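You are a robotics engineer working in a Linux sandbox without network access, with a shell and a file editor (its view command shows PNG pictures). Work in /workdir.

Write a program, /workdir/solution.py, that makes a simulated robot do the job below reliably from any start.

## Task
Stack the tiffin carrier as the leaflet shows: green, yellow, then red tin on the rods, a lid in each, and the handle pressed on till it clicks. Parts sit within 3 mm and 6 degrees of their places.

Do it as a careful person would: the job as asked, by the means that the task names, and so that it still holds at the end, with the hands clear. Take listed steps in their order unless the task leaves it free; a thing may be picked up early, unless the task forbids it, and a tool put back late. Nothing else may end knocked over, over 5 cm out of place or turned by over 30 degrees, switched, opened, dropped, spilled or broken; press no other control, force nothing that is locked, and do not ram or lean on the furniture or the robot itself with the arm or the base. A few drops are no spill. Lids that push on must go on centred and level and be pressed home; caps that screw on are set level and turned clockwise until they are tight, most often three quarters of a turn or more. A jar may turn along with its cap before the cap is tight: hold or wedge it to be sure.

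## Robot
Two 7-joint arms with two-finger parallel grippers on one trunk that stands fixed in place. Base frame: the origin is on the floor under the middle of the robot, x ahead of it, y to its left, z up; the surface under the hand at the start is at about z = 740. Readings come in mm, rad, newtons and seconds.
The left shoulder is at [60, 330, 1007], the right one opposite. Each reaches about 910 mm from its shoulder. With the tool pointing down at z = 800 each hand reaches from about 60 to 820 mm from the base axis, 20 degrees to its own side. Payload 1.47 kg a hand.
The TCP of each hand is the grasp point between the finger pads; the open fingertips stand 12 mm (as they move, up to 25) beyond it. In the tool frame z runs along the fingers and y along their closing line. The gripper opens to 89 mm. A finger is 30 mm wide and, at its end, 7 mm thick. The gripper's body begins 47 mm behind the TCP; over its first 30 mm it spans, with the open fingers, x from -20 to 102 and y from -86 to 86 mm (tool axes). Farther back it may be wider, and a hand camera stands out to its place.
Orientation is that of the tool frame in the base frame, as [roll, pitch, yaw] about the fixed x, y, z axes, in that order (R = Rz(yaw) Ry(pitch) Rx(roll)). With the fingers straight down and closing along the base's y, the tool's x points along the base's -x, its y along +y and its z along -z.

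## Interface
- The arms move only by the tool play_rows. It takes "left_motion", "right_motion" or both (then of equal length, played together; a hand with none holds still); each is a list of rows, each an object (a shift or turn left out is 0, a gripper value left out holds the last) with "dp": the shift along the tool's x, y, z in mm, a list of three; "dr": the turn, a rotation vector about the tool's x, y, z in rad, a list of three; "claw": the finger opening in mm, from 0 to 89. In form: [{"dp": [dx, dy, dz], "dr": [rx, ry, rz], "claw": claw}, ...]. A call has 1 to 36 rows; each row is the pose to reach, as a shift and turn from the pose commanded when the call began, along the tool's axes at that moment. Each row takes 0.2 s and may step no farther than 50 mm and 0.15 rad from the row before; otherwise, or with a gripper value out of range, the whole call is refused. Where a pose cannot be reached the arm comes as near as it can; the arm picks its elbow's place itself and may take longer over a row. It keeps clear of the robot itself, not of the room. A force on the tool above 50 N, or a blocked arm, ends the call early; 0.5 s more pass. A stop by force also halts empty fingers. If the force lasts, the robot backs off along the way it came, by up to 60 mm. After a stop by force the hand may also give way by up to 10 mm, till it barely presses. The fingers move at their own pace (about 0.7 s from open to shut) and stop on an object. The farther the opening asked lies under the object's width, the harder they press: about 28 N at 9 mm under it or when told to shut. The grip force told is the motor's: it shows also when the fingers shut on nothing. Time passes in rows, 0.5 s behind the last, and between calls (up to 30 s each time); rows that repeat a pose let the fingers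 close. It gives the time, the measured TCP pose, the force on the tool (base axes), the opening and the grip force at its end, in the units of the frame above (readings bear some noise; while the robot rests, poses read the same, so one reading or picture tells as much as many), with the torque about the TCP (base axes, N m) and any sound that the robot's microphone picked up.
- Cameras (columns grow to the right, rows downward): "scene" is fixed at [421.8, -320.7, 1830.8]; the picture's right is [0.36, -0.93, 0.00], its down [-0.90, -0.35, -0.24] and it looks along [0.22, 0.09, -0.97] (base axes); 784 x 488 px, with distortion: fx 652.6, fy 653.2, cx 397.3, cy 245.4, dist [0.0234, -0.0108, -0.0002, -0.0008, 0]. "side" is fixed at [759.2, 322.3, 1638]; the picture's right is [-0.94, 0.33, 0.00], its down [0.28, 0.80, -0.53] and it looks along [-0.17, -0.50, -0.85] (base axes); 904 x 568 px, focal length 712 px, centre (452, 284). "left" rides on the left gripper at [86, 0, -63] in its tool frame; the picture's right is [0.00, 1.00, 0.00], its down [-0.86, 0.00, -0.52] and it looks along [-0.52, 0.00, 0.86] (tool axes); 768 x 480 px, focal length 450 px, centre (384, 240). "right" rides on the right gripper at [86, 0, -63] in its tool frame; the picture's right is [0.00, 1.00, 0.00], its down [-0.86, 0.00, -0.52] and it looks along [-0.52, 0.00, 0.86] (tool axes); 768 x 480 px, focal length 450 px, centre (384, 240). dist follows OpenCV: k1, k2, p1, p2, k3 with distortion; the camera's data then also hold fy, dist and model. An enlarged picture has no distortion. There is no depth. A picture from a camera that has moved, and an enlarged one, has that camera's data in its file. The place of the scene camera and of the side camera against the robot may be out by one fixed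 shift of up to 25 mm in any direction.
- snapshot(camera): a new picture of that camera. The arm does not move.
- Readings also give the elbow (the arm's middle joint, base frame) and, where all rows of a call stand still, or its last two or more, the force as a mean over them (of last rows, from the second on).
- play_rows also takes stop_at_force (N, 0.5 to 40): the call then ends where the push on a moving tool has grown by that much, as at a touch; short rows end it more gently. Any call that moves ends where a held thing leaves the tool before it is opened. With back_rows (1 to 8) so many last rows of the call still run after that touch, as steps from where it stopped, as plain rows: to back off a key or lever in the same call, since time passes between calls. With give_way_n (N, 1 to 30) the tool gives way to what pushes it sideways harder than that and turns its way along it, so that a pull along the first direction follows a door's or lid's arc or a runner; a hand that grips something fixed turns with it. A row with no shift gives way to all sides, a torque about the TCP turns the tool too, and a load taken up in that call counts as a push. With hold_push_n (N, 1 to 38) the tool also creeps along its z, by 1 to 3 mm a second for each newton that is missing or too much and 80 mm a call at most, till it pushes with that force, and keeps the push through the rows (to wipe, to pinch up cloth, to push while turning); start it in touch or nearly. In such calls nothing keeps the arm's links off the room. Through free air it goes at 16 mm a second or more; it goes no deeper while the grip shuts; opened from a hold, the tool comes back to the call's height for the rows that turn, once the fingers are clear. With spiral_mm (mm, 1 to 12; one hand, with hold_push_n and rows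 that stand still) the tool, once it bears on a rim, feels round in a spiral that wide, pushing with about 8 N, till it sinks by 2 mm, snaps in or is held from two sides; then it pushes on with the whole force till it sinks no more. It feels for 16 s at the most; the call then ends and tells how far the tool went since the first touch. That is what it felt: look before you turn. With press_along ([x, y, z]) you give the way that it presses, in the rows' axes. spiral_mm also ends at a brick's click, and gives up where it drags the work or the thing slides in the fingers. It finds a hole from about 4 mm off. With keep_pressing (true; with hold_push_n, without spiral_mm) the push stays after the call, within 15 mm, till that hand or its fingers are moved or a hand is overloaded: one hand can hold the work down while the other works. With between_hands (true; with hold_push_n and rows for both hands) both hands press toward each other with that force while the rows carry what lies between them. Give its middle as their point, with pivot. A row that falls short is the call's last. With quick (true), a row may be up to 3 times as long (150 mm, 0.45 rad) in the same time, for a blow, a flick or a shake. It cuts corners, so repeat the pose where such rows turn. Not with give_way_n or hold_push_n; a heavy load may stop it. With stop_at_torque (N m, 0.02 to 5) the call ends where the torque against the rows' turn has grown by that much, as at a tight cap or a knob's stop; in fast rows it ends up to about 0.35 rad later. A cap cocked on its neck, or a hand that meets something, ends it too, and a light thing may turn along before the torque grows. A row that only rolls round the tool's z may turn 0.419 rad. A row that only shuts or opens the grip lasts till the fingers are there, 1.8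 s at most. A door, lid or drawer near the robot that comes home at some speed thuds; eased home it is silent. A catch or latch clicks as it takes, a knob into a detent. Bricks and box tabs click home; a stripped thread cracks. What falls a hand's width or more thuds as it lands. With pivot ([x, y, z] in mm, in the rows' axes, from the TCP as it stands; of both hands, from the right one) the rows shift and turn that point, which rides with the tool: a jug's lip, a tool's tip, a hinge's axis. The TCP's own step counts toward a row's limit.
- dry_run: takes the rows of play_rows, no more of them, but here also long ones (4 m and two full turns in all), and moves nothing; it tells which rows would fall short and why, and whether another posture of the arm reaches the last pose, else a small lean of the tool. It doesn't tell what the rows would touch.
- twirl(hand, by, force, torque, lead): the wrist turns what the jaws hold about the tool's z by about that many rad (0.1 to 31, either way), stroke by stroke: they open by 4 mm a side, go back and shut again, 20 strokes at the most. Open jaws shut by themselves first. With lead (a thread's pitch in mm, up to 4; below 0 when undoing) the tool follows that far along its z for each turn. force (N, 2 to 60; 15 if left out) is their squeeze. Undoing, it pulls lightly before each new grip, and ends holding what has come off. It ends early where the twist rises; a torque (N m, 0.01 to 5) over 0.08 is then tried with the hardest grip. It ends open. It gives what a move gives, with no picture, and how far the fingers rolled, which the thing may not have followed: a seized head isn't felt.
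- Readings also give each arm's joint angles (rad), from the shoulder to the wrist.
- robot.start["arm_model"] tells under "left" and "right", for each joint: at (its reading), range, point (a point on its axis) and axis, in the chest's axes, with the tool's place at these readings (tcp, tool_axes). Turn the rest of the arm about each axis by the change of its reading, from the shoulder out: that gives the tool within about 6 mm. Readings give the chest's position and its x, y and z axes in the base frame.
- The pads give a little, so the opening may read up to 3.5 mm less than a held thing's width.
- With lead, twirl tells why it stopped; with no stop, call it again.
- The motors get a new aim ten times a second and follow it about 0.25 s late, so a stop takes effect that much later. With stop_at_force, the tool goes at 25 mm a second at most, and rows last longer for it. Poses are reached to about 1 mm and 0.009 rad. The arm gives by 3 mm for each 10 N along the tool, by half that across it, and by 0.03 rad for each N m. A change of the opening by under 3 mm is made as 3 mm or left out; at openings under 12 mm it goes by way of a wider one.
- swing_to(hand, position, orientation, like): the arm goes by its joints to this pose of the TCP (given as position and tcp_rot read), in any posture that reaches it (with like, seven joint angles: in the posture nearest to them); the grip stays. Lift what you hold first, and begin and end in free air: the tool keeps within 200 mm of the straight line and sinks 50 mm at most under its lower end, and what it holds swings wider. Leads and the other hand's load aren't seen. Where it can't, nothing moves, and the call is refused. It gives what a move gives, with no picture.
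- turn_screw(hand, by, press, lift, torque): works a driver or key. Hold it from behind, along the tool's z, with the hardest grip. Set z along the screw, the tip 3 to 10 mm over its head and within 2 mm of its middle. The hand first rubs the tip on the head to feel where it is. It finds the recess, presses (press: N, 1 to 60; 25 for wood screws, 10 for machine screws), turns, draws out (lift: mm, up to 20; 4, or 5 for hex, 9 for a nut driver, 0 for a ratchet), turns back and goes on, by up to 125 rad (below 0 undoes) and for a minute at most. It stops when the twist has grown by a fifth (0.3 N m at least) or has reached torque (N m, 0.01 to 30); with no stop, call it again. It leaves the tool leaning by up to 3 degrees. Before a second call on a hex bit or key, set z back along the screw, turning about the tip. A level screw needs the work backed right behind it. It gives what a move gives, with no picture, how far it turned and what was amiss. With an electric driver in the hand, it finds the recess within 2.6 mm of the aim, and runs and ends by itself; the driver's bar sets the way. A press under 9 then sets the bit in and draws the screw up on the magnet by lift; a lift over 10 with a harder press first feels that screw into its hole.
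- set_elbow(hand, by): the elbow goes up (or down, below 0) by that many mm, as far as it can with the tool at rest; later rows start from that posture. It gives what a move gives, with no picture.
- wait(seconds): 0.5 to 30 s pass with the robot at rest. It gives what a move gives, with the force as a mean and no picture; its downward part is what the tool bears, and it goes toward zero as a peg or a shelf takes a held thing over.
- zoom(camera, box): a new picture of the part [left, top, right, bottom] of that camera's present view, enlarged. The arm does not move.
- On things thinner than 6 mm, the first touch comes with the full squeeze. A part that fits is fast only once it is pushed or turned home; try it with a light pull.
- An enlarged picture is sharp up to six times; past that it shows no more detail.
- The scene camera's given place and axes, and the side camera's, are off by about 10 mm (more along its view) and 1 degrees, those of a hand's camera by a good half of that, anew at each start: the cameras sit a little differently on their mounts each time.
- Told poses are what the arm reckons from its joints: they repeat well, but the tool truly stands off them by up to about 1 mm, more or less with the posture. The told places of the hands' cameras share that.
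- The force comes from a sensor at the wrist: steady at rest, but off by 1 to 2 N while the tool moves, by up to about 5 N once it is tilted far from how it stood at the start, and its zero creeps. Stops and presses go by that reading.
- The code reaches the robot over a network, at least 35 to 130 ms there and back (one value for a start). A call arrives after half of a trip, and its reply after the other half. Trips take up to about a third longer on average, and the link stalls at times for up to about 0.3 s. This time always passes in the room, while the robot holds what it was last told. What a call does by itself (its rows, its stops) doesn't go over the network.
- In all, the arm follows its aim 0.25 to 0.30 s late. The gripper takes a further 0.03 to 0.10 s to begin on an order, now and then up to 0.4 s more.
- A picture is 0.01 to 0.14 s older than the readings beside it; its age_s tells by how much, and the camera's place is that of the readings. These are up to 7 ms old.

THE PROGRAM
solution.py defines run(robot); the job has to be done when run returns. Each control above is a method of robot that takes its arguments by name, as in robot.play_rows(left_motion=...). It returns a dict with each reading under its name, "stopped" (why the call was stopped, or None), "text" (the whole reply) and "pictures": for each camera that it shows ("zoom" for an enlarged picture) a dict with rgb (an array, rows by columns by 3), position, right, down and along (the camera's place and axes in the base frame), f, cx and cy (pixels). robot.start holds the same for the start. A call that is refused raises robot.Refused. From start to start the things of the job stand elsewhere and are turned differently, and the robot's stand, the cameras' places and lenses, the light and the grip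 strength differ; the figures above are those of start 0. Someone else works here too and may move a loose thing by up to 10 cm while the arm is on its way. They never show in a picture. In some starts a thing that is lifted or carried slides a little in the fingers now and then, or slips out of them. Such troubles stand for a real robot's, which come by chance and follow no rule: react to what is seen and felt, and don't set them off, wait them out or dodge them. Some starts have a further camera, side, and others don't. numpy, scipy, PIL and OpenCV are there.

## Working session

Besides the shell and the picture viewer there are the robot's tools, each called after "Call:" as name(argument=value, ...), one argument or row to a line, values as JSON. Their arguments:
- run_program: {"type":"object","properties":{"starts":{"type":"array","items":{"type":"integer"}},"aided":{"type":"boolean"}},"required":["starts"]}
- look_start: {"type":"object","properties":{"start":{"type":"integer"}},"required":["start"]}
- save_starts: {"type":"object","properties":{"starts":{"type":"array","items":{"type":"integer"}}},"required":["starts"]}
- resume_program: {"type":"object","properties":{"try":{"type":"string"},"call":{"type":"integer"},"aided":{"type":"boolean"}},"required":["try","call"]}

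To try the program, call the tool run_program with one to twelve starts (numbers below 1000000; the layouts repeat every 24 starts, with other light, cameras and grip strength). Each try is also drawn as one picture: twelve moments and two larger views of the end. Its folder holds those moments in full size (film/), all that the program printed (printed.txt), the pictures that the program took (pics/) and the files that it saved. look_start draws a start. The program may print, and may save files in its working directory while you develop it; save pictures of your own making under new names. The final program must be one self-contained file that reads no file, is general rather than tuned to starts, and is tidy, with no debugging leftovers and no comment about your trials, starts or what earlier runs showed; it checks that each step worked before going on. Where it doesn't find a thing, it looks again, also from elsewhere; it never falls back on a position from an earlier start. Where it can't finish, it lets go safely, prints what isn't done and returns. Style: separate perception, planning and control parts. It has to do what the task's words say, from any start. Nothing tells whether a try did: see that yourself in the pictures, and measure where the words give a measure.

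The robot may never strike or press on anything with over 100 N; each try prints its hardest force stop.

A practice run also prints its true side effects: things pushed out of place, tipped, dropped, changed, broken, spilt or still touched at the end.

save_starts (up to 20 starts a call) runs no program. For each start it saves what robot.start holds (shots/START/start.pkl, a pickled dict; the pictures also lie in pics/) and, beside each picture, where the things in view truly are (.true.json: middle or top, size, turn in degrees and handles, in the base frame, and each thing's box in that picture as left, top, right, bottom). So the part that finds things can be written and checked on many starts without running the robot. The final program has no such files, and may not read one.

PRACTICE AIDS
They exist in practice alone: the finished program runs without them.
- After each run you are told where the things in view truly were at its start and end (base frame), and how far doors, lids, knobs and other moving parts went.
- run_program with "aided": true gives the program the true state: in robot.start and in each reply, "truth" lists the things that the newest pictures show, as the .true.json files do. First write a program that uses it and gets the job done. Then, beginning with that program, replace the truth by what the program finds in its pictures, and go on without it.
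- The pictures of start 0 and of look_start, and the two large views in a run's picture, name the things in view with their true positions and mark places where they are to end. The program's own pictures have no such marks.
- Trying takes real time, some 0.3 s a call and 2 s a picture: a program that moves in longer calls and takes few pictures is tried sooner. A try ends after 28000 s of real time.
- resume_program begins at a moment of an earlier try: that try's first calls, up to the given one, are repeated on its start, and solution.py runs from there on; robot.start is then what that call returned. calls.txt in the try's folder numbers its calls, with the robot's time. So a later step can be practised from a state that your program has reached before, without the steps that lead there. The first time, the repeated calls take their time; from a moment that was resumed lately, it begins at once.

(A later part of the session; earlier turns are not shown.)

```bash
cd /workdir; sed -n 1200,1800p solution.py
```

```text
                   for other in scene.others())
        stretch = max(length(spot[:2] - taker.shoulder[:2]) - 560, 0)
        return length(spot - part.middle) + 12 * max(170 - room, 0) + 3 * stretch

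    shared = [spot for spot in SPOTS if arm.covers(spot) and taker.covers(spot)]
    return sorted(shared, key=awkwardness)[:25]


def plan_turning_over(arm, taker, lid, scene, options):
    """A transfer that stands an upturned lid on its edge, leaning so as to tip upright, or None.

    The hand comes from the side, since the wrist would spin if it passed the forearm's line.
    """
    spots = free_spots(arm, taker, lid, scene)[:8]
    for cost, grasp in sorted(options, key=lambda option: option[0]):
        twist = arm.twist(lid.pose @ grasp.pose)
        goals = [pinch(spot, arm.outward(make_pose(spot)) + twist, CHORD_LEAN - TURN_OVER, 0)
                 @ inverse(grasp.pose) for spot in spots if abs(twist) > 50 * DEGREE]
        goals = [shifted(goal, Z * (TABLE - lid.at(goal).points[:, 2].min())) for goal in goals]
        plan = best_transfer(arm, [(cost, grasp)], goals, scene.others())
        if plan:
            return plan
    return None


def plan_setting_down(arm, taker, part, scene, options=None):
    """A transfer to a free spot where the taker arm gets at the part easily, or None.

    Where its grasp allows, the taker stands a lying handle on the edge of its bar, to tip upright.
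    """
    options, plans = options or pick_options(arm, part, scene), []
    if part.upturned:
        return plan_turning_over(arm, taker, part, scene, options)
    stances = [(0.0 if part.upright else LYING_ROLL, np.arange(0, 360, 45) * DEGREE)]
    if arm is taker and not part.upright:
        stances.insert(0, (TIPPING_ROLL, HALF_TURNS))
    for roll, yaws in stances:
        for spot in free_spots(arm, taker, part, scene):
            goals = [make_pose(spot + Z * BAR_HALF_WIDTH * np.sin(roll),
                               turn(Z * (taker.outward(make_pose(spot)) + yaw)) @ turn(X * way))
                     for yaw in yaws for way in {roll, -roll}]
            plans += filter(None, [best_transfer(arm, options, goals, scene.others())])
            if plans and all(plans[-1].cost < cost + FAIR_MARGIN for cost, _ in options):
                break
        if plans:
            return min(plans, key=lambda plan: plan.cost)
    return None


def total_cost(plan, main, part, scene, most_detours=2):
    """The cost of a transfer together with those that the main arm then needs to stack the part."""
    if plan and plan.stacks:
        return plan.cost
    if not plan or not most_detours:
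        return np.inf
    if plan.goal[2, 2] > 0:
        sequel = plan_stacking(main, part.at(on_table(plan.goal)), scene)
    else:
        sequel = plan_setting_down(main, main, part.at(plan.goal), scene)
    return plan.cost + DETOUR_COST + total_cost(sequel, main, part, scene, most_detours - 1)


def plan_transfer(main, helper, part, scene):
    """The part's next move: onto the stack if that is easy, else to where it is easier to take."""
    scene = scene.without(part)
    direct = plan_stacking(main, part, scene) if part.upright else None
    if direct and direct.cost < DETOUR_COST:
        return direct
    plans = [direct] + [plan_setting_down(arm, main, part, scene) for arm in (main, helper)]
    if not any(plans):
        raise Trouble(f"the {part.name} can't be taken where it lies")
    return min(filter(None, plans), key=lambda plan: total_cost(plan, main, part, scene))


def plan_pressing(arm, stack):
    """The tool with its shut fingertips across the grip of the handle on the stack."""
    top = apply(stack.pose, Z * (STEPS[-1].seat + GRIP_HEIGHT + GRIP_RADIUS))
    above = min((tool_pose(top + Z * 45, bearing(stack.pose[:3, 1]) + flip) for flip in HALF_TURNS),
                key=lambda tool: abs(arm.twist(tool)))
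    return make_pose(top, arm.within_reach(above)[:3, :3]) @ make_pose(-Z * fingertip_depth(0))


def corners(arm, start, ends, obstacles):
    """A short way from the start to one of the ends that keeps to bare table where it can.

    Each end is a point with a cost for going there.
    """
    ends, end_costs = zip(*ends)
    nodes = np.vstack([start, ends, [spot for spot in SPOTS if arm.covers(spot)]])[:, :2]
    legs = nodes - nodes[:, None]
    samples = nodes[:, None] + legs * np.linspace(0, 1, 12)[:, None, None, None]
    nearness = sum(np.maximum((STACK_BERTH if obstacle.kind == "frame" else PART_BERTH)
                              - length(samples - obstacle.middle[:2]), 0) for obstacle in obstacles)
    costs, before = dijkstra(length(legs) * (1 + nearness.mean(0) / 8) + 50, indices=0,
                             return_predecessors=True)
    way = [1 + np.argmin((costs + 15 * nearness[0, :, 0])[1:1 + len(ends)] + end_costs)]
    while way[0]:
        way.insert(0, before[way[0]])
    return nodes[way]


def plan_route(arm, part, grasp, tool, ends, obstacles):
    """Tool poses that carry the part to an end, turned like this tool, as low as is safe."""
    way = corners(arm, part.pose[:3, 3], ends, obstacles)
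    covered = np.r_[0, np.cumsum(length(np.diff(way, axis=0)) + 1)]
    turned = between(arm.state(part.pose @ grasp.pose), arm.state(tool), covered / covered[-1])
    points, held = np.vstack([obstacle.points for obstacle in obstacles]), inverse(grasp.pose)

    def above(corner, level):
        carried = part.at(turned[corner] @ held)
        shift = np.r_[way[corner] - carried.pose[:2, 3], TABLE + level - carried.points[:, 2].min()]
        return arm.within_reach(shifted(turned[corner], shift))

    def clear(pose):
        return min(arm.clearance(pose, grasp.opening, points),
                   part.shape.distance(apply(inverse(pose @ held), points))) > GOOD_ROOM - 1

    route, lifted = [], part.points[:, 2].min() - TABLE + LIFT
    for corner in range(len(way) - 1):
        for level in np.maximum((CARRY_LEVEL, 95, 130, PASS_LEVEL), 0 if corner else lifted):
            leg = [above(corner, level), above(corner + 1, level)]
            if all(map(clear, between(*map(arm.state, leg), np.linspace(0, 1, 20)))):
                break
        route += leg
    return route


def staging_points(arm, stack):
    """Places where a part can be raised, with a cost where it would come in across a rod's tip."""
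    around = [(apply(stack.pose, STACK_BERTH * heading(angle)), 450 * (abs(np.cos(angle)) > 0.4))
              for angle in np.arange(0, 360, 10) * DEGREE]
    return [(point, cost) for point, cost in around if arm.covers(point)] or around


# ========================================================================================== control

ROW_SECONDS, MOST_ROWS = 0.2, 36
SPEED, SLOW_SPEED, FEELING_SPEED, TURN_SPEED = 150.0, 60.0, 8.0, 0.45
LIGHT_TOUCH, FIRM_TOUCH, CLICK_FORCES = 4, 12, (22, 30, 38)
SEATING_TRIES, CLOSE_LOOKS = 3, 5
LOOKOUTS = [(540, 150), (770, 150), (770, -330), (540, -330), (650, -60), (430, -100), (650, -560),
            (430, -520), (850, -120), (650, 380), (430, 330)]


def eased(rows):
    """The shares of a way that so many rows reach, if it begins and ends slowly."""
    time = np.linspace(0, 1, rows + 1)[1:]
    return time * time * (3 - 2 * time)


class Hand:
    """One arm with its gripper and camera. The aim is the pose that it was last sent to."""

    READING_VARIANCE = np.diag([0.5 ** 2] * 3 + [0.003 ** 2] * 3)
    ELBOW_UP = [0.0, 0.05, 0.0, 1.9, 0.0, 1.2, 0.0]

    def __init__(self, robot, side):
        self.robot, self.side, self.arm = robot, side, Arm(side)
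        self.reading, self.mount = robot.start, None
        self.clicked, self.times_stuck = False, 0
        self.aim, self.aim_variance = self.pose, self.READING_VARIANCE

    def call(self, control, **arguments):
        try:
            return control(**arguments)
        except self.robot.Refused as refusal:
            raise Trouble(f"the robot refused: {refusal}") from refusal

    def read(self, name):
        return self.reading[f"{self.side}_{name}"]

    @property
    def pose(self):
        return make_pose(self.read("position"),
                         Rotation.from_euler("xyz", self.read("tcp_rot")).as_matrix())

    @property
    def gap(self):
        return self.read("finger_gap")

    @property
    def holding(self):
        return self.gap > 1.5 and self.read("grip_force") > 8

    def look(self):
        """A view of this hand's camera. The first that shows the fingers well sets the mount."""
        picture = self.call(self.robot.snapshot, camera=self.side)["pictures"][self.side]
        if self.mount is None:
            self.mount = measure_mount(picture, self.pose, self.gap)
        fingers = Part("fingers", fingers_shape(self.gap, margin=2), self.pose)
        return View(picture, self.mount, [fingers])

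    def reset_aim(self):
        self.aim, self.aim_variance = self.pose, self.READING_VARIANCE

    def track_aim(self, goal):
        """Rows count from the aim, which the robot doesn't tell: a Kalman filter estimates it."""
        lever = np.eye(6)
        lever[:3, 3:] = np.cross(np.eye(3), goal[:3, 3] - self.aim[:3, 3]).T
        variance = lever @ self.aim_variance @ lever.T + 0.01 * self.READING_VARIANCE
        gain = variance @ np.linalg.inv(variance + self.READING_VARIANCE)
        self.aim = nudged(goal, gain @ difference(self.pose, goal))
        self.aim_variance = variance - gain @ variance

    def play(self, poses, gap=None, **options):
        """Plays one row for each pose. Tells whether a touch ended them."""
        steps = [inverse(self.aim) @ pose for pose in poses]
        rows = [{"dp": step[:3, 3].tolist(), "dr": turn_vector(step).tolist()} for step in steps]
        if gap is not None:
            rows[0]["claw"] = float(gap)
        was_holding = self.holding and gap is None
        self.reading = self.call(self.robot.play_rows, **{f"{self.side}_motion": rows}, **options)
        heard = [text for text in self.reading["text"].splitlines() if text.startswith("heard")]
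        self.clicked |= any(sound in text for text in heard for sound in ("snap", "click"))
        stopped, miss = self.reading["stopped"], length(self.pose[:3, 3] - poses[-1][:3, 3])
        if stopped or miss > (10 if options else 3) or "hold_push_n" in options:
            self.reset_aim()
        else:
            self.track_aim(poses[-1])
        if (was_holding and not self.holding) or "left the tool" in (stopped or ""):
            raise Trouble("the part left the fingers")
        if not options and (stopped or miss > 12):
            self.times_stuck += 1
            raise Trouble(f"the {self.side} hand didn't arrive: {stopped or 'out of reach'}")
        return bool(stopped)

    def move(self, goal, gap=None, speed=SPEED):
        """Goes straight to the goal, easing in and out; the wrist turns the way that unwinds it."""
        start = self.arm.state(self.aim, self.arm.sign * self.read("joint angles")[6])
        end = self.arm.state(goal)
        way = end - start
        seconds = max(length(way[:3]) / speed, (abs(way[3]) + length(way[4:])) / TURN_SPEED)
        rows = int(seconds / ROW_SECONDS) + 3
        calls = int(np.ceil(rows / MOST_ROWS))
        for call in range(calls):
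            self.play(between(start, end, (call + eased(rows // calls)) / calls), gap)

    def rise(self):
        """Goes up till the fingers are above everything; a stuck hand turns upright meanwhile."""
        if self.times_stuck > 1:
            with suppress(Trouble):
                self.move(self.arm.turned_away(self.aim))
        top, way = at_height(self.aim, TRAVEL_HEIGHT), TRAVEL_HEIGHT - self.aim[2, 3]
        if self.times_stuck:
            top = straightened(top)
        if way > LIFT and not self.arm.reaches(top):
            self.move(self.arm.within_reach(shifted(self.aim, Z * LIFT)))
        if way > 5:
            self.move(self.arm.within_reach(top))

    def travel(self, goal, gap=None):
        """Takes the empty hand over everything to the goal, and keeps the elbow up."""
        self.rise()
        if self.times_stuck or abs(self.read("joint angles")[2]) > 1.7:
            self.untwist()
        self.move(goal, gap)
        if self.arm.elbow_swing(self.aim, self.read("elbow")) > 60:
            with suppress(Trouble):
                self.reading = self.call(self.robot.set_elbow, hand=self.side, by=200)

    def untwist(self):
        """Brings the arm back to the posture that the plans count on."""
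        ready = self.arm.ready
        with suppress(Trouble):
            self.move(ready)
        with suppress(Trouble):
            self.reading = self.call(
                self.robot.swing_to, hand=self.side, position=ready[:3, 3].tolist(),
                orientation=Rotation.from_matrix(ready[:3, :3]).as_euler("xyz").tolist(),
                like=self.ELBOW_UP)
            self.reset_aim()
        self.times_stuck = 0

    def park(self):
        if unlikeness(self.aim, self.arm.park) > 10:
            self.travel(self.arm.park)

    def feel(self, shift, force=LIGHT_TOUCH):
        """Goes slowly by the shift, but only as far as to a touch. Tells whether it touched."""
        rows = min(int(length(shift) / FEELING_SPEED / ROW_SECONDS) + 1, MOST_ROWS)
        return self.play([shifted(self.aim, shift * share) for share in eased(rows)],
                         stop_at_force=force)

    def grip(self, gap):
        self.play([self.aim], gap)

    def release(self, gap):
        """Stops pushing, opens the fingers, wider if they lie flat, and takes them off the part."""
        self.play([self.pose])
        self.grip(min(gap + 6 * lies_flat(self.aim), WIDEST_GAP))
        self.move(self.arm.within_reach(backed_off(self.aim, APPROACH)), speed=SLOW_SPEED)
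        self.rise()

    def press(self, force, **options):
        """Presses straight down with this force."""
        down = self.aim[:3, :3].T @ -Z
        self.play([self.aim] * 8, hold_push_n=force, press_along=down.tolist(), **options)


class Hands:
    """Both hands. The main one stacks; the helper passes it the parts that it can't take."""

    def __init__(self, robot):
        self.main, self.helper = Hand(robot, "right"), Hand(robot, "left")

    def __iter__(self):
        return iter((self.main, self.helper))

    def choose_main(self, point):
        self.main, self.helper = sorted(self, key=lambda hand: length(hand.arm.shoulder - point))

    def use(self, arm):
        """The hand of this arm, once the other one is out of its way."""
        other, hand = sorted(self, key=lambda hand: hand.arm is arm)
        other.park()
        return hand


class Scout:
    """Takes the hands' cameras where they are needed, to keep the scene up to date."""

    def __init__(self, hands, scene):
        self.hands, self.scene = hands, scene
        self.survey_leans = deque([35 * DEGREE, 15 * DEGREE])
        self.stack_views = deque([(1060, 0.0), (1060, 0.9), (1120, -0.9)])

    def look_at(self, target, height, **how):
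        hand = self.hands.use(next(hand.arm for hand in self.hands if hand.arm.faces(target)))
        hand.travel(hand.arm.viewpoint(target, height, **how), gap=60)
        return hand.look()

    def survey(self, enough):
        """Looks over the table till enough is found, first where a part was last seen.

        If that is in vain, later looks are taken from other places.
        """
        near, lookouts = self.scene.last_seen, LOOKOUTS
        if near is not None:
            lookouts = sorted([near[:2], *LOOKOUTS], key=lambda spot: length(near[:2] - spot))
        for spot in lookouts:
            if enough():
                return
            self.scene.note_parts(
                self.look_at(np.r_[spot, TABLE], 1070, lean=self.survey_leans[0], slant=0.52))
        self.survey_leans.rotate(-1)
        self.stack_views.rotate(-1)

    def find_frame(self):
        self.survey(self.scene.complete)
        if not self.scene.stack:
            raise Trouble("the frame isn't to be found")
        self.hands.choose_main(self.scene.stack.middle)

    def check_stack(self):
        """Measures the stack; the scene counts a step once a picture shows its part in place."""
        if not self.scene.stack:
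            self.find_frame()
        for height, twist in self.stack_views:
            target = apply(self.scene.stack.pose, Z * 130)
            if self.scene.note_stack(self.look_at(target, height, twist=twist, slant=0.33)):
                return
        raise Trouble("the frame isn't to be seen")

    def locate(self, name):
        """A loose part of this name as a close look shows it now; one on the stack goes first."""
        for _ in range(CLOSE_LOOKS):
            self.survey(lambda: not self.scene.lacks(name))
            if not self.scene.named(name):
                break
            part = min(self.scene.named(name), key=lambda part: (
                not self.scene.at_stack(part), length(part.middle - self.hands.main.arm.shoulder)))
            self.scene.forget(part)
            view = self.look_at(part.middle, max(TRAVEL_HEIGHT, part.middle[2] + 150))
            for seen in self.scene.note_parts(view):
                if seen.name == name and length(seen.middle - part.middle) < 45:
                    return seen
        raise Trouble(f"no {name} is to be found")


@dataclass
class Load:
    """A part, as it lay, that a hand has taken by a grasp."""

    hand: Hand
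    part: Part
    grasp: Grasp

    def held_at(self, tool):
        return self.part.at(tool @ inverse(self.grasp.pose))


class Handler:
    """Takes, carries and places parts."""

    def __init__(self, hands, scene):
        self.hands, self.scene, self.load = hands, scene, None

    def pick(self, arm, part, grasp):
        """Grips the part, after a last look from close by, in which the stack may hide it."""
        hand = self.hands.use(arm)
        self.scene.tried.append(part.pose @ grasp.pose)
        near = backed_off(part.pose @ grasp.pose, APPROACH)
        above = at_height(near, max(near[2, 3], TRAVEL_HEIGHT))
        hand.travel(arm.within_reach(above), grasp.opening)
        hand.move(near)
        seen = measure_part(hand.look(), part, [self.scene.stack])
        if 0 < seen.match < GOOD_MATCH:
            raise Trouble(f"the {part.name} has moved")
        tool = seen.pose @ grasp.pose
        hand.move(backed_off(tool, APPROACH - 8))
        deepest = backed_off(tool, -7) if grasp.floor_gap else tool
        hand.feel(deepest[:3, 3] - hand.aim[:3, 3])
        if hand.pose[2, 3] > tool[2, 3] + 7:
            raise Trouble(f"the fingers met something above the {part.name}")
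        if grasp.floor_gap:
            hand.move(shifted(hand.aim, Z * grasp.floor_gap))
        hand.grip(0)
        if not hand.holding or abs(hand.gap - grasp.width) > 2.5:
            hand.release(grasp.opening)
            raise Trouble(f"the fingers missed the {part.name}")
        self.scene.forget(part)
        self.load = Load(hand, seen, grasp)

    def carry(self, turned, ends):
        """Takes the held part to one of the ends, and turns the tool like this pose on the way."""
        hand, grasp, held = self.load.hand, self.load.grasp, self.load.held_at(self.load.hand.aim)
        for tool in plan_route(hand.arm, held, grasp, turned, ends, self.scene.others()):
            if unlikeness(tool, hand.aim) > 4:
                hand.move(tool)

    def let_go(self):
        load, self.load = self.load, None
        load.hand.release(load.grasp.opening)

    def set_down(self, goal):
        """Puts the held part on the table."""
        hand, tool = self.load.hand, goal @ self.load.grasp.pose
        self.carry(straightened(tool) if lies_flat(tool) else tool, [(goal[:3, 3], 0)])
        hand.move(shifted(tool, Z * APPROACH))
        hand.feel(-Z * (APPROACH + 10))
        self.scene.loose.append(self.load.part.at(goal))
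        self.let_go()

    def lift_over_rods(self, goal):
        hand, part = self.load.hand, self.load.part
        over = at_height(goal, TABLE + PASS_LEVEL) @ self.load.grasp.pose
        if not self.scene.at_stack(part):
            self.carry(over, staging_points(hand.arm, self.scene.stack))
            hand.move(hand.arm.within_reach(at_height(hand.aim, over[2, 3])))
        elif hand.feel(Z * (over[2, 3] - hand.aim[2, 3]), FIRM_TOUCH):
            raise Trouble(f"the {part.name} is caught on the frame")
        hand.move(over)

    def line_up(self, place, level):
        """Brings the held part over its place on the frame, by one picture that shows both."""
        hand, hold = self.load.hand, HOLDS[self.load.part.kind]
        view, tool = hand.look(), hand.pose
        held = self.load.held_at(tool)
        pivot = make_pose(apply(held.pose, Z * hold.height), tool[:3, :3])
        held = fit(view, held, hold.leeway, [self.scene.stack, Glare(view)], pivot)
        if held.match < SURE_MATCH:
            raise Trouble(f"the {held.name} sits askew in the fingers")
        stack = fit(view, self.scene.stack, doubt(2, 1, 0.2, 0.2), [held])
        if 0 < stack.match < POOR_MATCH:
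            raise Trouble("the frame has moved")
        hand.move(stack.pose @ at_height(place, level) @ inverse(held.pose) @ tool)

    def seat(self, depth):
        """Lets the held part down this far, feeling round if it catches. Tells whether it sits."""
        hand = self.load.hand
        home = hand.aim[2, 3] - depth
        hand.feel(-Z * (depth + 3), FIRM_TOUCH)
        if hand.pose[2, 3] > home + 5:
            hand.press(8, spiral_mm=4)
            hand.feel(Z * (home - 3 - hand.pose[2, 3]), FIRM_TOUCH)
        return hand.pose[2, 3] < home + 5

    def put_on(self, goal):
        """Takes the held part over the rods and down to its seat."""
        hand, step = self.load.hand, STEPS[self.scene.steps]
        place, hover = inverse(self.scene.stack.pose) @ goal, step.entry + 7
        self.lift_over_rods(goal)
        self.line_up(place, PASS_LEVEL)
        if hand.feel(Z * (hover - PASS_LEVEL), FIRM_TOUCH / 2):
            raise Trouble(f"the {step.name} met something above its place")
        for _ in range(SEATING_TRIES):
            self.line_up(place, hover)
            above = hand.aim
            if self.seat(hover - step.seat):
                self.let_go()
                return
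            hand.move(shifted(above, Z * 3), speed=SLOW_SPEED)
        raise Trouble(f"the {step.name} doesn't go on")

    def put_aside(self):
        """Sets a part that is still held on a free spot."""
        if not self.load:
            return
        hand, held = self.load.hand, self.load.held_at(self.load.hand.aim)
        self.scene.forget(held)
        if hand.holding:
            plan = plan_setting_down(hand.arm, hand.arm, held, self.scene, [(0, self.load.grasp)])
            if plan:
                self.set_down(plan.goal)

    def empty_hands(self):
        """Sets down what is still held: on a free spot or, failing that, on what is right below."""
        with suppress(Trouble):
            self.put_aside()
        self.load = None
        for hand in self.hands:
            if hand.holding:
                hand.feel(Z * (TABLE - hand.aim[2, 3]))
                hand.release(hand.gap + 14)

    def press_handle(self):
        """Presses on the handle's grip with shut fingers, harder each time, till it clicks."""
        hand = self.hands.use(self.hands.main.arm)
        hand.travel(shifted(plan_pressing(hand.arm, self.scene.stack), Z * 20), gap=0)
        if not hand.feel(-Z * 30):
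            raise Trouble("the fingers missed the handle")
        for force in CLICK_FORCES:
            if not hand.clicked:
                hand.press(force)
        hand.feel(Z * 55, 40)


# ============================================================================================== job

MOST_TRIES = 12


def attempt(*actions):
    """Does the actions in turn, up to the first setback. Tells whether all of them worked."""
    try:
        for action in actions:
            action()
    except Trouble as trouble:
        print(f"Setback: {trouble}.")
        return False
    return True


class Job:
    """Does the leaflet's steps. Each one counts only once a picture of the stack shows it."""

    def __init__(self, robot):
        self.hands, self.scene = Hands(robot), Scene()
        self.scout, self.handler = Scout(self.hands, self.scene), Handler(self.hands, self.scene)

    def steps_left(self):
        left = [f"put on the {step.name}" for step in STEPS[self.scene.steps:]]
        if left or not self.hands.main.clicked:
            left.append("press the handle till it clicks")
        return left

    def move_next_part(self):
        """Moves the next part: onto the stack if it can, else to where it is easier to take."""
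        self.hands.main.clicked = False
        part = self.scout.locate(STEPS[self.scene.steps].name)
        plan = plan_transfer(self.hands.main.arm, self.hands.helper.arm, part, self.scene)
        self.handler.pick(plan.arm, part, plan.grasp)
        if plan.stacks:
            self.handler.put_on(plan.goal)
        else:
            self.handler.set_down(plan.goal)

    def work(self):
        """Goes on till all is done or one step has used up its tries."""
        tries = Counter()
        while True:
            checked = attempt(self.handler.empty_hands, self.scout.check_stack)
            tries[self.scene.steps] += 1
            if (checked and not self.steps_left()) or tries[self.scene.steps] > MOST_TRIES:
                return
            if checked:
                all_on = self.scene.steps == len(STEPS)
                attempt(self.handler.press_handle if all_on else self.move_next_part)

    def finish(self):
        """Lets go, takes the hands away, and says what isn't done."""
        attempt(self.handler.empty_hands)
        for hand in self.hands:
            attempt(hand.park)
        if self.steps_left():
            print(f"Not done: {', '.join(self.steps_left())}.")
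        else:
            print("The carrier is stacked and its handle has clicked.")


def run(robot):
    job = Job(robot)
    try:
        job.work()
    except Exception as fault:  # whatever it is, the hands must still let go
        print(f"Stopping on a fault: {fault!r}.")
    job.finish()
```

Call:
run_program(
  starts=[120,121,122,123,124,125,126,127,128,129,130,131],
)

```text
start 120: the program ran to its end; ended at 440 s after 211 calls; force stops 0; side effects: none; picture: runs/057_start120/film.png
truly, at the start (base frame, mm): tiffin frame middle [567.0, -147.0, 827.0], turned 6.0 degrees; green tin middle [442.0, -379.0, 764.0], turned 65.0 degrees; tin lid middle [669.0, 89.0, 748.0], turned -75.0 degrees; yellow tin middle [529.0, 29.0, 764.0], turned 85.0 degrees; tin lid middle [701.0, -405.0, 748.0], turned -1.0 degrees; red tin middle [830.0, -571.0, 764.0], turned 104.0 degrees; tin lid middle [747.0, -100.0, 748.0], turned -110.0 degrees; tiffin handle middle [739.0, -223.0, 750.0], turned -169.0 degrees
truly, at the end (base frame, mm): tiffin frame middle [567.0, -146.0, 827.0], turned 6.0 degrees; green tin middle [568.0, -146.0, 769.0], turned 6.0 degrees; tin lid middle [567.0, -146.0, 886.0], turned -81.0 degrees; yellow tin middle [567.0, -146.0, 819.0], turned 6.0 degrees; tin lid middle [569.0, -146.0, 786.0], turned 34.0 degrees; red tin middle [568.0, -146.0, 869.0], turned -174.0 degrees; tin lid middle [567.0, -146.0, 836.0], turned -121.0 degrees; tiffin handle middle [567.0, -146.0, 920.0], turned -174.0 degrees
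The carrier is stacked and its handle has clicked.

start 121: the program ran to its end; ended at 475 s after 218 calls; force stops 0; side effects: none; picture: runs/057_start121/film.png
truly, at the start (base frame, mm): tiffin frame middle [553.0, -191.0, 827.0], turned 108.0 degrees; green tin middle [570.0, -377.0, 764.0], turned -85.0 degrees; tin lid middle [719.0, 150.0, 748.0], turned 81.0 degrees; yellow tin middle [490.0, 113.0, 764.0], turned 156.0 degrees; tin lid middle [734.0, -354.0, 748.0], turned 148.0 degrees; red tin middle [484.0, -568.0, 764.0], turned -152.0 degrees; tin lid middle [663.0, 6.0, 748.0], turned -75.0 degrees; tiffin handle middle [770.0, -153.0, 764.0], turned -113.0 degrees
truly, at the end (base frame, mm): tiffin frame middle [553.0, -191.0, 827.0], turned 108.0 degrees; green tin middle [554.0, -191.0, 769.0], turned -73.0 degrees; tin lid middle [555.0, -191.0, 886.0], turned 65.0 degrees; yellow tin middle [553.0, -192.0, 819.0], turned 108.0 degrees; tin lid middle [554.0, -190.0, 786.0], turned 151.0 degrees; red tin middle [554.0, -191.0, 869.0], turned 108.0 degrees; tin lid middle [554.0, -191.0, 836.0], turned -132.0 degrees; tiffin handle middle [553.0, -191.0, 920.0], turned 108.0 degrees
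The carrier is stacked and its handle has clicked.

start 122: the program ran to its end; ended at 531 s after 250 calls; force stops 0; side effects: none; picture: runs/057_start122/film.png
truly, at the start (base frame, mm): tiffin frame middle [538.0, -191.0, 827.0], turned 112.0 degrees; green tin middle [547.0, -411.0, 764.0], turned -16.0 degrees; tin lid middle [487.0, 225.0, 748.0], turned 113.0 degrees; yellow tin middle [581.0, 29.0, 764.0], turned 3.0 degrees; tin lid middle [700.0, -244.0, 748.0], turned -90.0 degrees; red tin middle [730.0, -420.0, 764.0], turned -117.0 degrees; tin lid middle [740.0, 109.0, 748.0], turned -70.0 degrees; tiffin handle middle [747.0, -77.0, 750.0], turned -76.0 degrees
truly, at the end (base frame, mm): tiffin frame middle [538.0, -192.0, 827.0], turned 111.0 degrees; green tin middle [539.0, -193.0, 769.0], turned -70.0 degrees; tin lid middle [539.0, -192.0, 836.0], turned -12.0 degrees; yellow tin middle [538.0, -192.0, 819.0], turned -69.0 degrees; tin lid middle [540.0, -192.0, 786.0], turned -130.0 degrees; red tin middle [538.0, -193.0, 869.0], turned 111.0 degrees; tin lid middle [539.0, -192.0, 886.0], turned -81.0 degrees; tiffin handle middle [538.0, -192.0, 920.0], turned -69.0 degrees
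Setback: the lid has moved.
The carrier is stacked and its handle has clicked.

start 123: the program ran to its end; ended at 640 s after 277 calls; force stops 0; side effects: none; picture: runs/057_start123/film.png
truly, at the start (base frame, mm): tiffin frame middle [711.0, -39.0, 827.0], turned -99.0 degrees; green tin middle [499.0, -120.0, 764.0], turned -35.0 degrees; tin lid middle [682.0, 325.0, 748.0], turned 40.0 degrees; yellow tin middle [521.0, 49.0, 764.0], turned 3.0 degrees; tin lid middle [767.0, -235.0, 748.0], turned 134.0 degrees; red tin middle [650.0, -391.0, 764.0], turned -14.0 degrees; tin lid middle [709.0, 131.0, 748.0], turned 27.0 degrees; tiffin handle middle [834.0, 10.0, 764.0], turned -111.0 degrees
truly, at the end (base frame, mm): tiffin frame middle [712.0, -38.0, 827.0], turned -98.0 degrees; green tin middle [712.0, -38.0, 769.0], turned 82.0 degrees; tin lid middle [712.0, -39.0, 886.0], turned -7.0 degrees; yellow tin middle [712.0, -37.0, 819.0], turned 83.0 degrees; tin lid middle [712.0, -38.0, 786.0], turned -174.0 degrees; red tin middle [711.0, -38.0, 869.0], turned 82.0 degrees; tin lid middle [712.0, -36.0, 836.0], turned -12.0 degrees; tiffin handle middle [712.0, -38.0, 920.0], turned -98.0 degrees
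Setback: the part left the fingers.
Setback: the part left the fingers.
Setback: the part left the fingers.
Setback: the part left the fingers.
The carrier is stacked and its handle has clicked.

start 124: the program ran to its end; ended at 449 s after 214 calls; force stops 0; side effects: none; picture: runs/057_start124/film.png
truly, at the start (base frame, mm): tiffin frame middle [661.0, -184.0, 827.0], turned 8.0 degrees; green tin middle [530.0, -364.0, 764.0], turned -86.0 degrees; tin lid middle [599.0, 184.0, 748.0], turned -88.0 degrees; yellow tin middle [421.0, 34.0, 764.0], turned -115.0 degrees; tin lid middle [465.0, -162.0, 748.0], turned 74.0 degrees; red tin middle [540.0, -559.0, 764.0], turned -1.0 degrees; tin lid middle [697.0, 17.0, 748.0], turned 13.0 degrees; tiffin handle middle [788.0, -153.0, 764.0], turned -99.0 degrees
truly, at the end (base frame, mm): tiffin frame middle [662.0, -184.0, 827.0], turned 8.0 degrees; green tin middle [662.0, -185.0, 769.0], turned 8.0 degrees; tin lid middle [663.0, -183.0, 886.0], turned -114.0 degrees; yellow tin middle [662.0, -183.0, 819.0], turned -172.0 degrees; tin lid middle [663.0, -184.0, 786.0], turned 81.0 degrees; red tin middle [662.0, -183.0, 869.0], turned 8.0 degrees; tin lid middle [662.0, -184.0, 836.0], turned -9.0 degrees; tiffin handle middle [662.0, -184.0, 920.0], turned 8.0 degrees
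The carrier is stacked and its handle has clicked.

start 125: the program ran to its end; ended at 455 s after 212 calls; force stops 0; side effects: none; picture: runs/057_start125/film.png
truly, at the start (base frame, mm): tiffin frame middle [609.0, -75.0, 827.0], turned -171.0 degrees; green tin middle [538.0, -253.0, 764.0], turned -16.0 degrees; tin lid middle [737.0, 300.0, 748.0], turned 2.0 degrees; yellow tin middle [460.0, 164.0, 764.0], turned -158.0 degrees; tin lid middle [803.0, -394.0, 748.0], turned 176.0 degrees; red tin middle [638.0, -534.0, 764.0], turned -144.0 degrees; tin lid middle [731.0, 78.0, 748.0], turned 168.0 degrees; tiffin handle middle [744.0, -110.0, 764.0], turned -105.0 degrees
truly, at the end (base frame, mm): tiffin frame middle [609.0, -75.0, 827.0], turned -172.0 degrees; green tin middle [609.0, -75.0, 769.0], turned 8.0 degrees; tin lid middle [611.0, -73.0, 886.0], turned -29.0 degrees; yellow tin middle [610.0, -74.0, 819.0], turned -172.0 degrees; tin lid middle [610.0, -75.0, 786.0], turned -146.0 degrees; red tin middle [609.0, -74.0, 869.0], turned -172.0 degrees; tin lid middle [609.0, -74.0, 836.0], turned 163.0 degrees; tiffin handle middle [609.0, -75.0, 920.0], turned -172.0 degrees
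Setback: the part left the fingers.
The carrier is stacked and its handle has clicked.

start 126: the program ran to its end; ended at 498 s after 233 calls; force stops 0; side effects: none; picture: runs/057_start126/film.png
truly, at the start (base frame, mm): tiffin frame middle [679.0, -81.0, 827.0], turned -150.0 degrees; green tin middle [549.0, -287.0, 764.0], turned -63.0 degrees; tin lid middle [723.0, 291.0, 748.0], turned -7.0 degrees; yellow tin middle [531.0, 95.0, 764.0], turned -4.0 degrees; tin lid middle [753.0, -283.0, 748.0], turned 0.0 degrees; red tin middle [721.0, -503.0, 764.0], turned -12.0 degrees; tin lid middle [681.0, 76.0, 748.0], turned -93.0 degrees; tiffin handle middle [422.0, -90.0, 750.0], turned -55.0 degrees
truly, at the end (base frame, mm): tiffin frame middle [679.0, -80.0, 827.0], turned -150.0 degrees; green tin middle [680.0, -81.0, 769.0], turned 30.0 degrees; tin lid middle [680.0, -80.0, 886.0], turned -96.0 degrees; yellow tin middle [680.0, -80.0, 819.0], turned 31.0 degrees; tin lid middle [680.0, -81.0, 786.0], turned -30.0 degrees; red tin middle [679.0, -79.0, 869.0], turned 31.0 degrees; tin lid middle [680.0, -79.0, 836.0], turned -95.0 degrees; tiffin handle middle [679.0, -80.0, 920.0], turned 30.0 degrees
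The carrier is stacked and its handle has clicked.

start 127: the program ran to its end; ended at 820 s after 374 calls; force stops 0; side effects: none; picture: runs/057_start127/film.png
truly, at the start (base frame, mm): tiffin frame middle [614.0, -113.0, 827.0], turned -89.0 degrees; green tin middle [421.0, -201.0, 764.0], turned -61.0 degrees; tin lid middle [844.0, 270.0, 748.0], turned -20.0 degrees; yellow tin middle [557.0, 69.0, 764.0], turned -78.0 degrees; tin lid middle [717.0, -331.0, 748.0], turned -114.0 degrees; red tin middle [687.0, -546.0, 764.0], turned -72.0 degrees; tin lid middle [732.0, 126.0, 748.0], turned -89.0 degrees; tiffin handle middle [728.0, -83.0, 750.0], turned -100.0 degrees
truly, at the end (base frame, mm): tiffin frame middle [610.0, -108.0, 827.0], turned -87.0 degrees; green tin middle [610.0, -108.0, 769.0], turned 92.0 degrees; tin lid middle [610.0, -107.0, 886.0], turned -142.0 degrees; yellow tin middle [609.0, -107.0, 819.0], turned -87.0 degrees; tin lid middle [609.0, -107.0, 786.0], turned -14.0 degrees; red tin middle [610.0, -107.0, 869.0], turned 93.0 degrees; tin lid middle [610.0, -106.0, 836.0], turned -69.0 degrees; tiffin handle middle [610.0, -108.0, 920.0], turned -88.0 degrees
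Setback: the part left the fingers.
Setback: the part left the fingers.
Setback: the part left the fingers.
Setback: the part left the fingers.
Setback: the part left the fingers.
Setback: the part left the fingers.
Setback: the part left the fingers.
Setback: the part left the fingers.
The carrier is stacked and its handle has clicked.

start 128: the program ran to its end; ended at 566 s after 256 calls; force stops 0; side effects: none; picture: runs/057_start128/film.png
truly, at the start (base frame, mm): tiffin frame middle [623.0, -68.0, 827.0], turned -173.0 degrees; green tin middle [447.0, -150.0, 764.0], turned -61.0 degrees; tin lid middle [682.0, 382.0, 748.0], turned -46.0 degrees; yellow tin middle [480.0, 155.0, 764.0], turned 114.0 degrees; tin lid middle [660.0, -445.0, 748.0], turned 33.0 degrees; red tin middle [467.0, -460.0, 764.0], turned 95.0 degrees; tin lid middle [707.0, 111.0, 748.0], turned -168.0 degrees; tiffin handle middle [765.0, -71.0, 750.0], turned 77.0 degrees
truly, at the end (base frame, mm): tiffin frame middle [623.0, -67.0, 827.0], turned -173.0 degrees; green tin middle [623.0, -67.0, 769.0], turned 6.0 degrees; tin lid middle [623.0, -67.0, 886.0], turned -126.0 degrees; yellow tin middle [623.0, -67.0, 819.0], turned 7.0 degrees; tin lid middle [624.0, -67.0, 786.0], turned 70.0 degrees; red tin middle [623.0, -67.0, 869.0], turned -174.0 degrees; tin lid middle [622.0, -67.0, 836.0], turned -175.0 degrees; tiffin handle middle [623.0, -67.0, 920.0], turned 7.0 degrees
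The carrier is stacked and its handle has clicked.

start 129: the program ran to its end; ended at 532 s after 246 calls; force stops 0; side effects: none; picture: runs/057_start129/film.png
truly, at the start (base frame, mm): tiffin frame middle [631.0, -105.0, 827.0], turned -89.0 degrees; green tin middle [432.0, -213.0, 764.0], turned -66.0 degrees; tin lid middle [630.0, 272.0, 748.0], turned -129.0 degrees; yellow tin middle [431.0, -34.0, 764.0], turned -177.0 degrees; tin lid middle [717.0, -267.0, 748.0], turned -62.0 degrees; red tin middle [758.0, -529.0, 764.0], turned 9.0 degrees; tin lid middle [718.0, 63.0, 748.0], turned 144.0 degrees; tiffin handle middle [611.0, -406.0, 750.0], turned 17.0 degrees
truly, at the end (base frame, mm): tiffin frame middle [630.0, -104.0, 827.0], turned -89.0 degrees; green tin middle [629.0, -104.0, 769.0], turned 91.0 degrees; tin lid middle [630.0, -104.0, 886.0], turned 153.0 degrees; yellow tin middle [629.0, -104.0, 819.0], turned -89.0 degrees; tin lid middle [630.0, -104.0, 786.0], turned 14.0 degrees; red tin middle [629.0, -104.0, 869.0], turned 92.0 degrees; tin lid middle [630.0, -104.0, 836.0], turned -169.0 degrees; tiffin handle middle [630.0, -104.0, 920.0], turned 91.0 degrees
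Setback: the part left the fingers.
Setback: the part left the fingers.
The carrier is stacked and its handle has clicked.

start 130: the program ran to its end; ended at 702 s after 319 calls; force stops 0; side effects: none; picture: runs/057_start130/film.png
truly, at the start (base frame, mm): tiffin frame middle [563.0, -34.0, 827.0], turned 8.0 degrees; green tin middle [482.0, -240.0, 764.0], turned -9.0 degrees; tin lid middle [688.0, 342.0, 748.0], turned 73.0 degrees; yellow tin middle [482.0, 167.0, 764.0], turned 10.0 degrees; tin lid middle [764.0, -256.0, 748.0], turned -160.0 degrees; red tin middle [756.0, -478.0, 764.0], turned 22.0 degrees; tin lid middle [713.0, 162.0, 748.0], turned -70.0 degrees; tiffin handle middle [731.0, -77.0, 750.0], turned 37.0 degrees
truly, at the end (base frame, mm): tiffin frame middle [563.0, -34.0, 827.0], turned 8.0 degrees; green tin middle [564.0, -34.0, 769.0], turned 7.0 degrees; tin lid middle [563.0, -33.0, 886.0], turned -4.0 degrees; yellow tin middle [564.0, -34.0, 819.0], turned 7.0 degrees; tin lid middle [564.0, -35.0, 786.0], turned -156.0 degrees; red tin middle [563.0, -34.0, 869.0], turned 8.0 degrees; tin lid middle [564.0, -34.0, 836.0], turned -130.0 degrees; tiffin handle middle [563.0, -34.0, 920.0], turned 7.0 degrees
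Setback: the part left the fingers.
Setback: the part left the fingers.
Setback: the part left the fingers.
Setback: the lid has moved.
Setback: the part left the fingers.
The carrier is stacked and its handle has clicked.

start 131: the program ran to its end; ended at 567 s after 261 calls; force stops 0; side effects: none; picture: runs/057_start131/film.png
truly, at the start (base frame, mm): tiffin frame middle [526.0, -178.0, 827.0], turned -4.0 degrees; green tin middle [515.0, -401.0, 764.0], turned -96.0 degrees; tin lid middle [748.0, 159.0, 748.0], turned -7.0 degrees; yellow tin middle [576.0, 29.0, 764.0], turned 58.0 degrees; tin lid middle [689.0, -412.0, 748.0], turned 175.0 degrees; red tin middle [729.0, -577.0, 764.0], turned 179.0 degrees; tin lid middle [742.0, -13.0, 748.0], turned -105.0 degrees; tiffin handle middle [727.0, -173.0, 750.0], turned 82.0 degrees
truly, at the end (base frame, mm): tiffin frame middle [528.0, -178.0, 827.0], turned -5.0 degrees; green tin middle [528.0, -178.0, 769.0], turned -4.0 degrees; tin lid middle [528.0, -179.0, 886.0], turned -12.0 degrees; yellow tin middle [528.0, -179.0, 819.0], turned -5.0 degrees; tin lid middle [529.0, -178.0, 786.0], turned -130.0 degrees; red tin middle [528.0, -179.0, 869.0], turned 176.0 degrees; tin lid middle [528.0, -179.0, 836.0], turned -110.0 degrees; tiffin handle middle [528.0, -178.0, 920.0], turned -5.0 degrees
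Setback: the part left the fingers.
Setback: the lid has moved.
Setback: the part left the fingers.
Setback: the part left the fingers.
The carrier is stacked and its handle has clicked.
```

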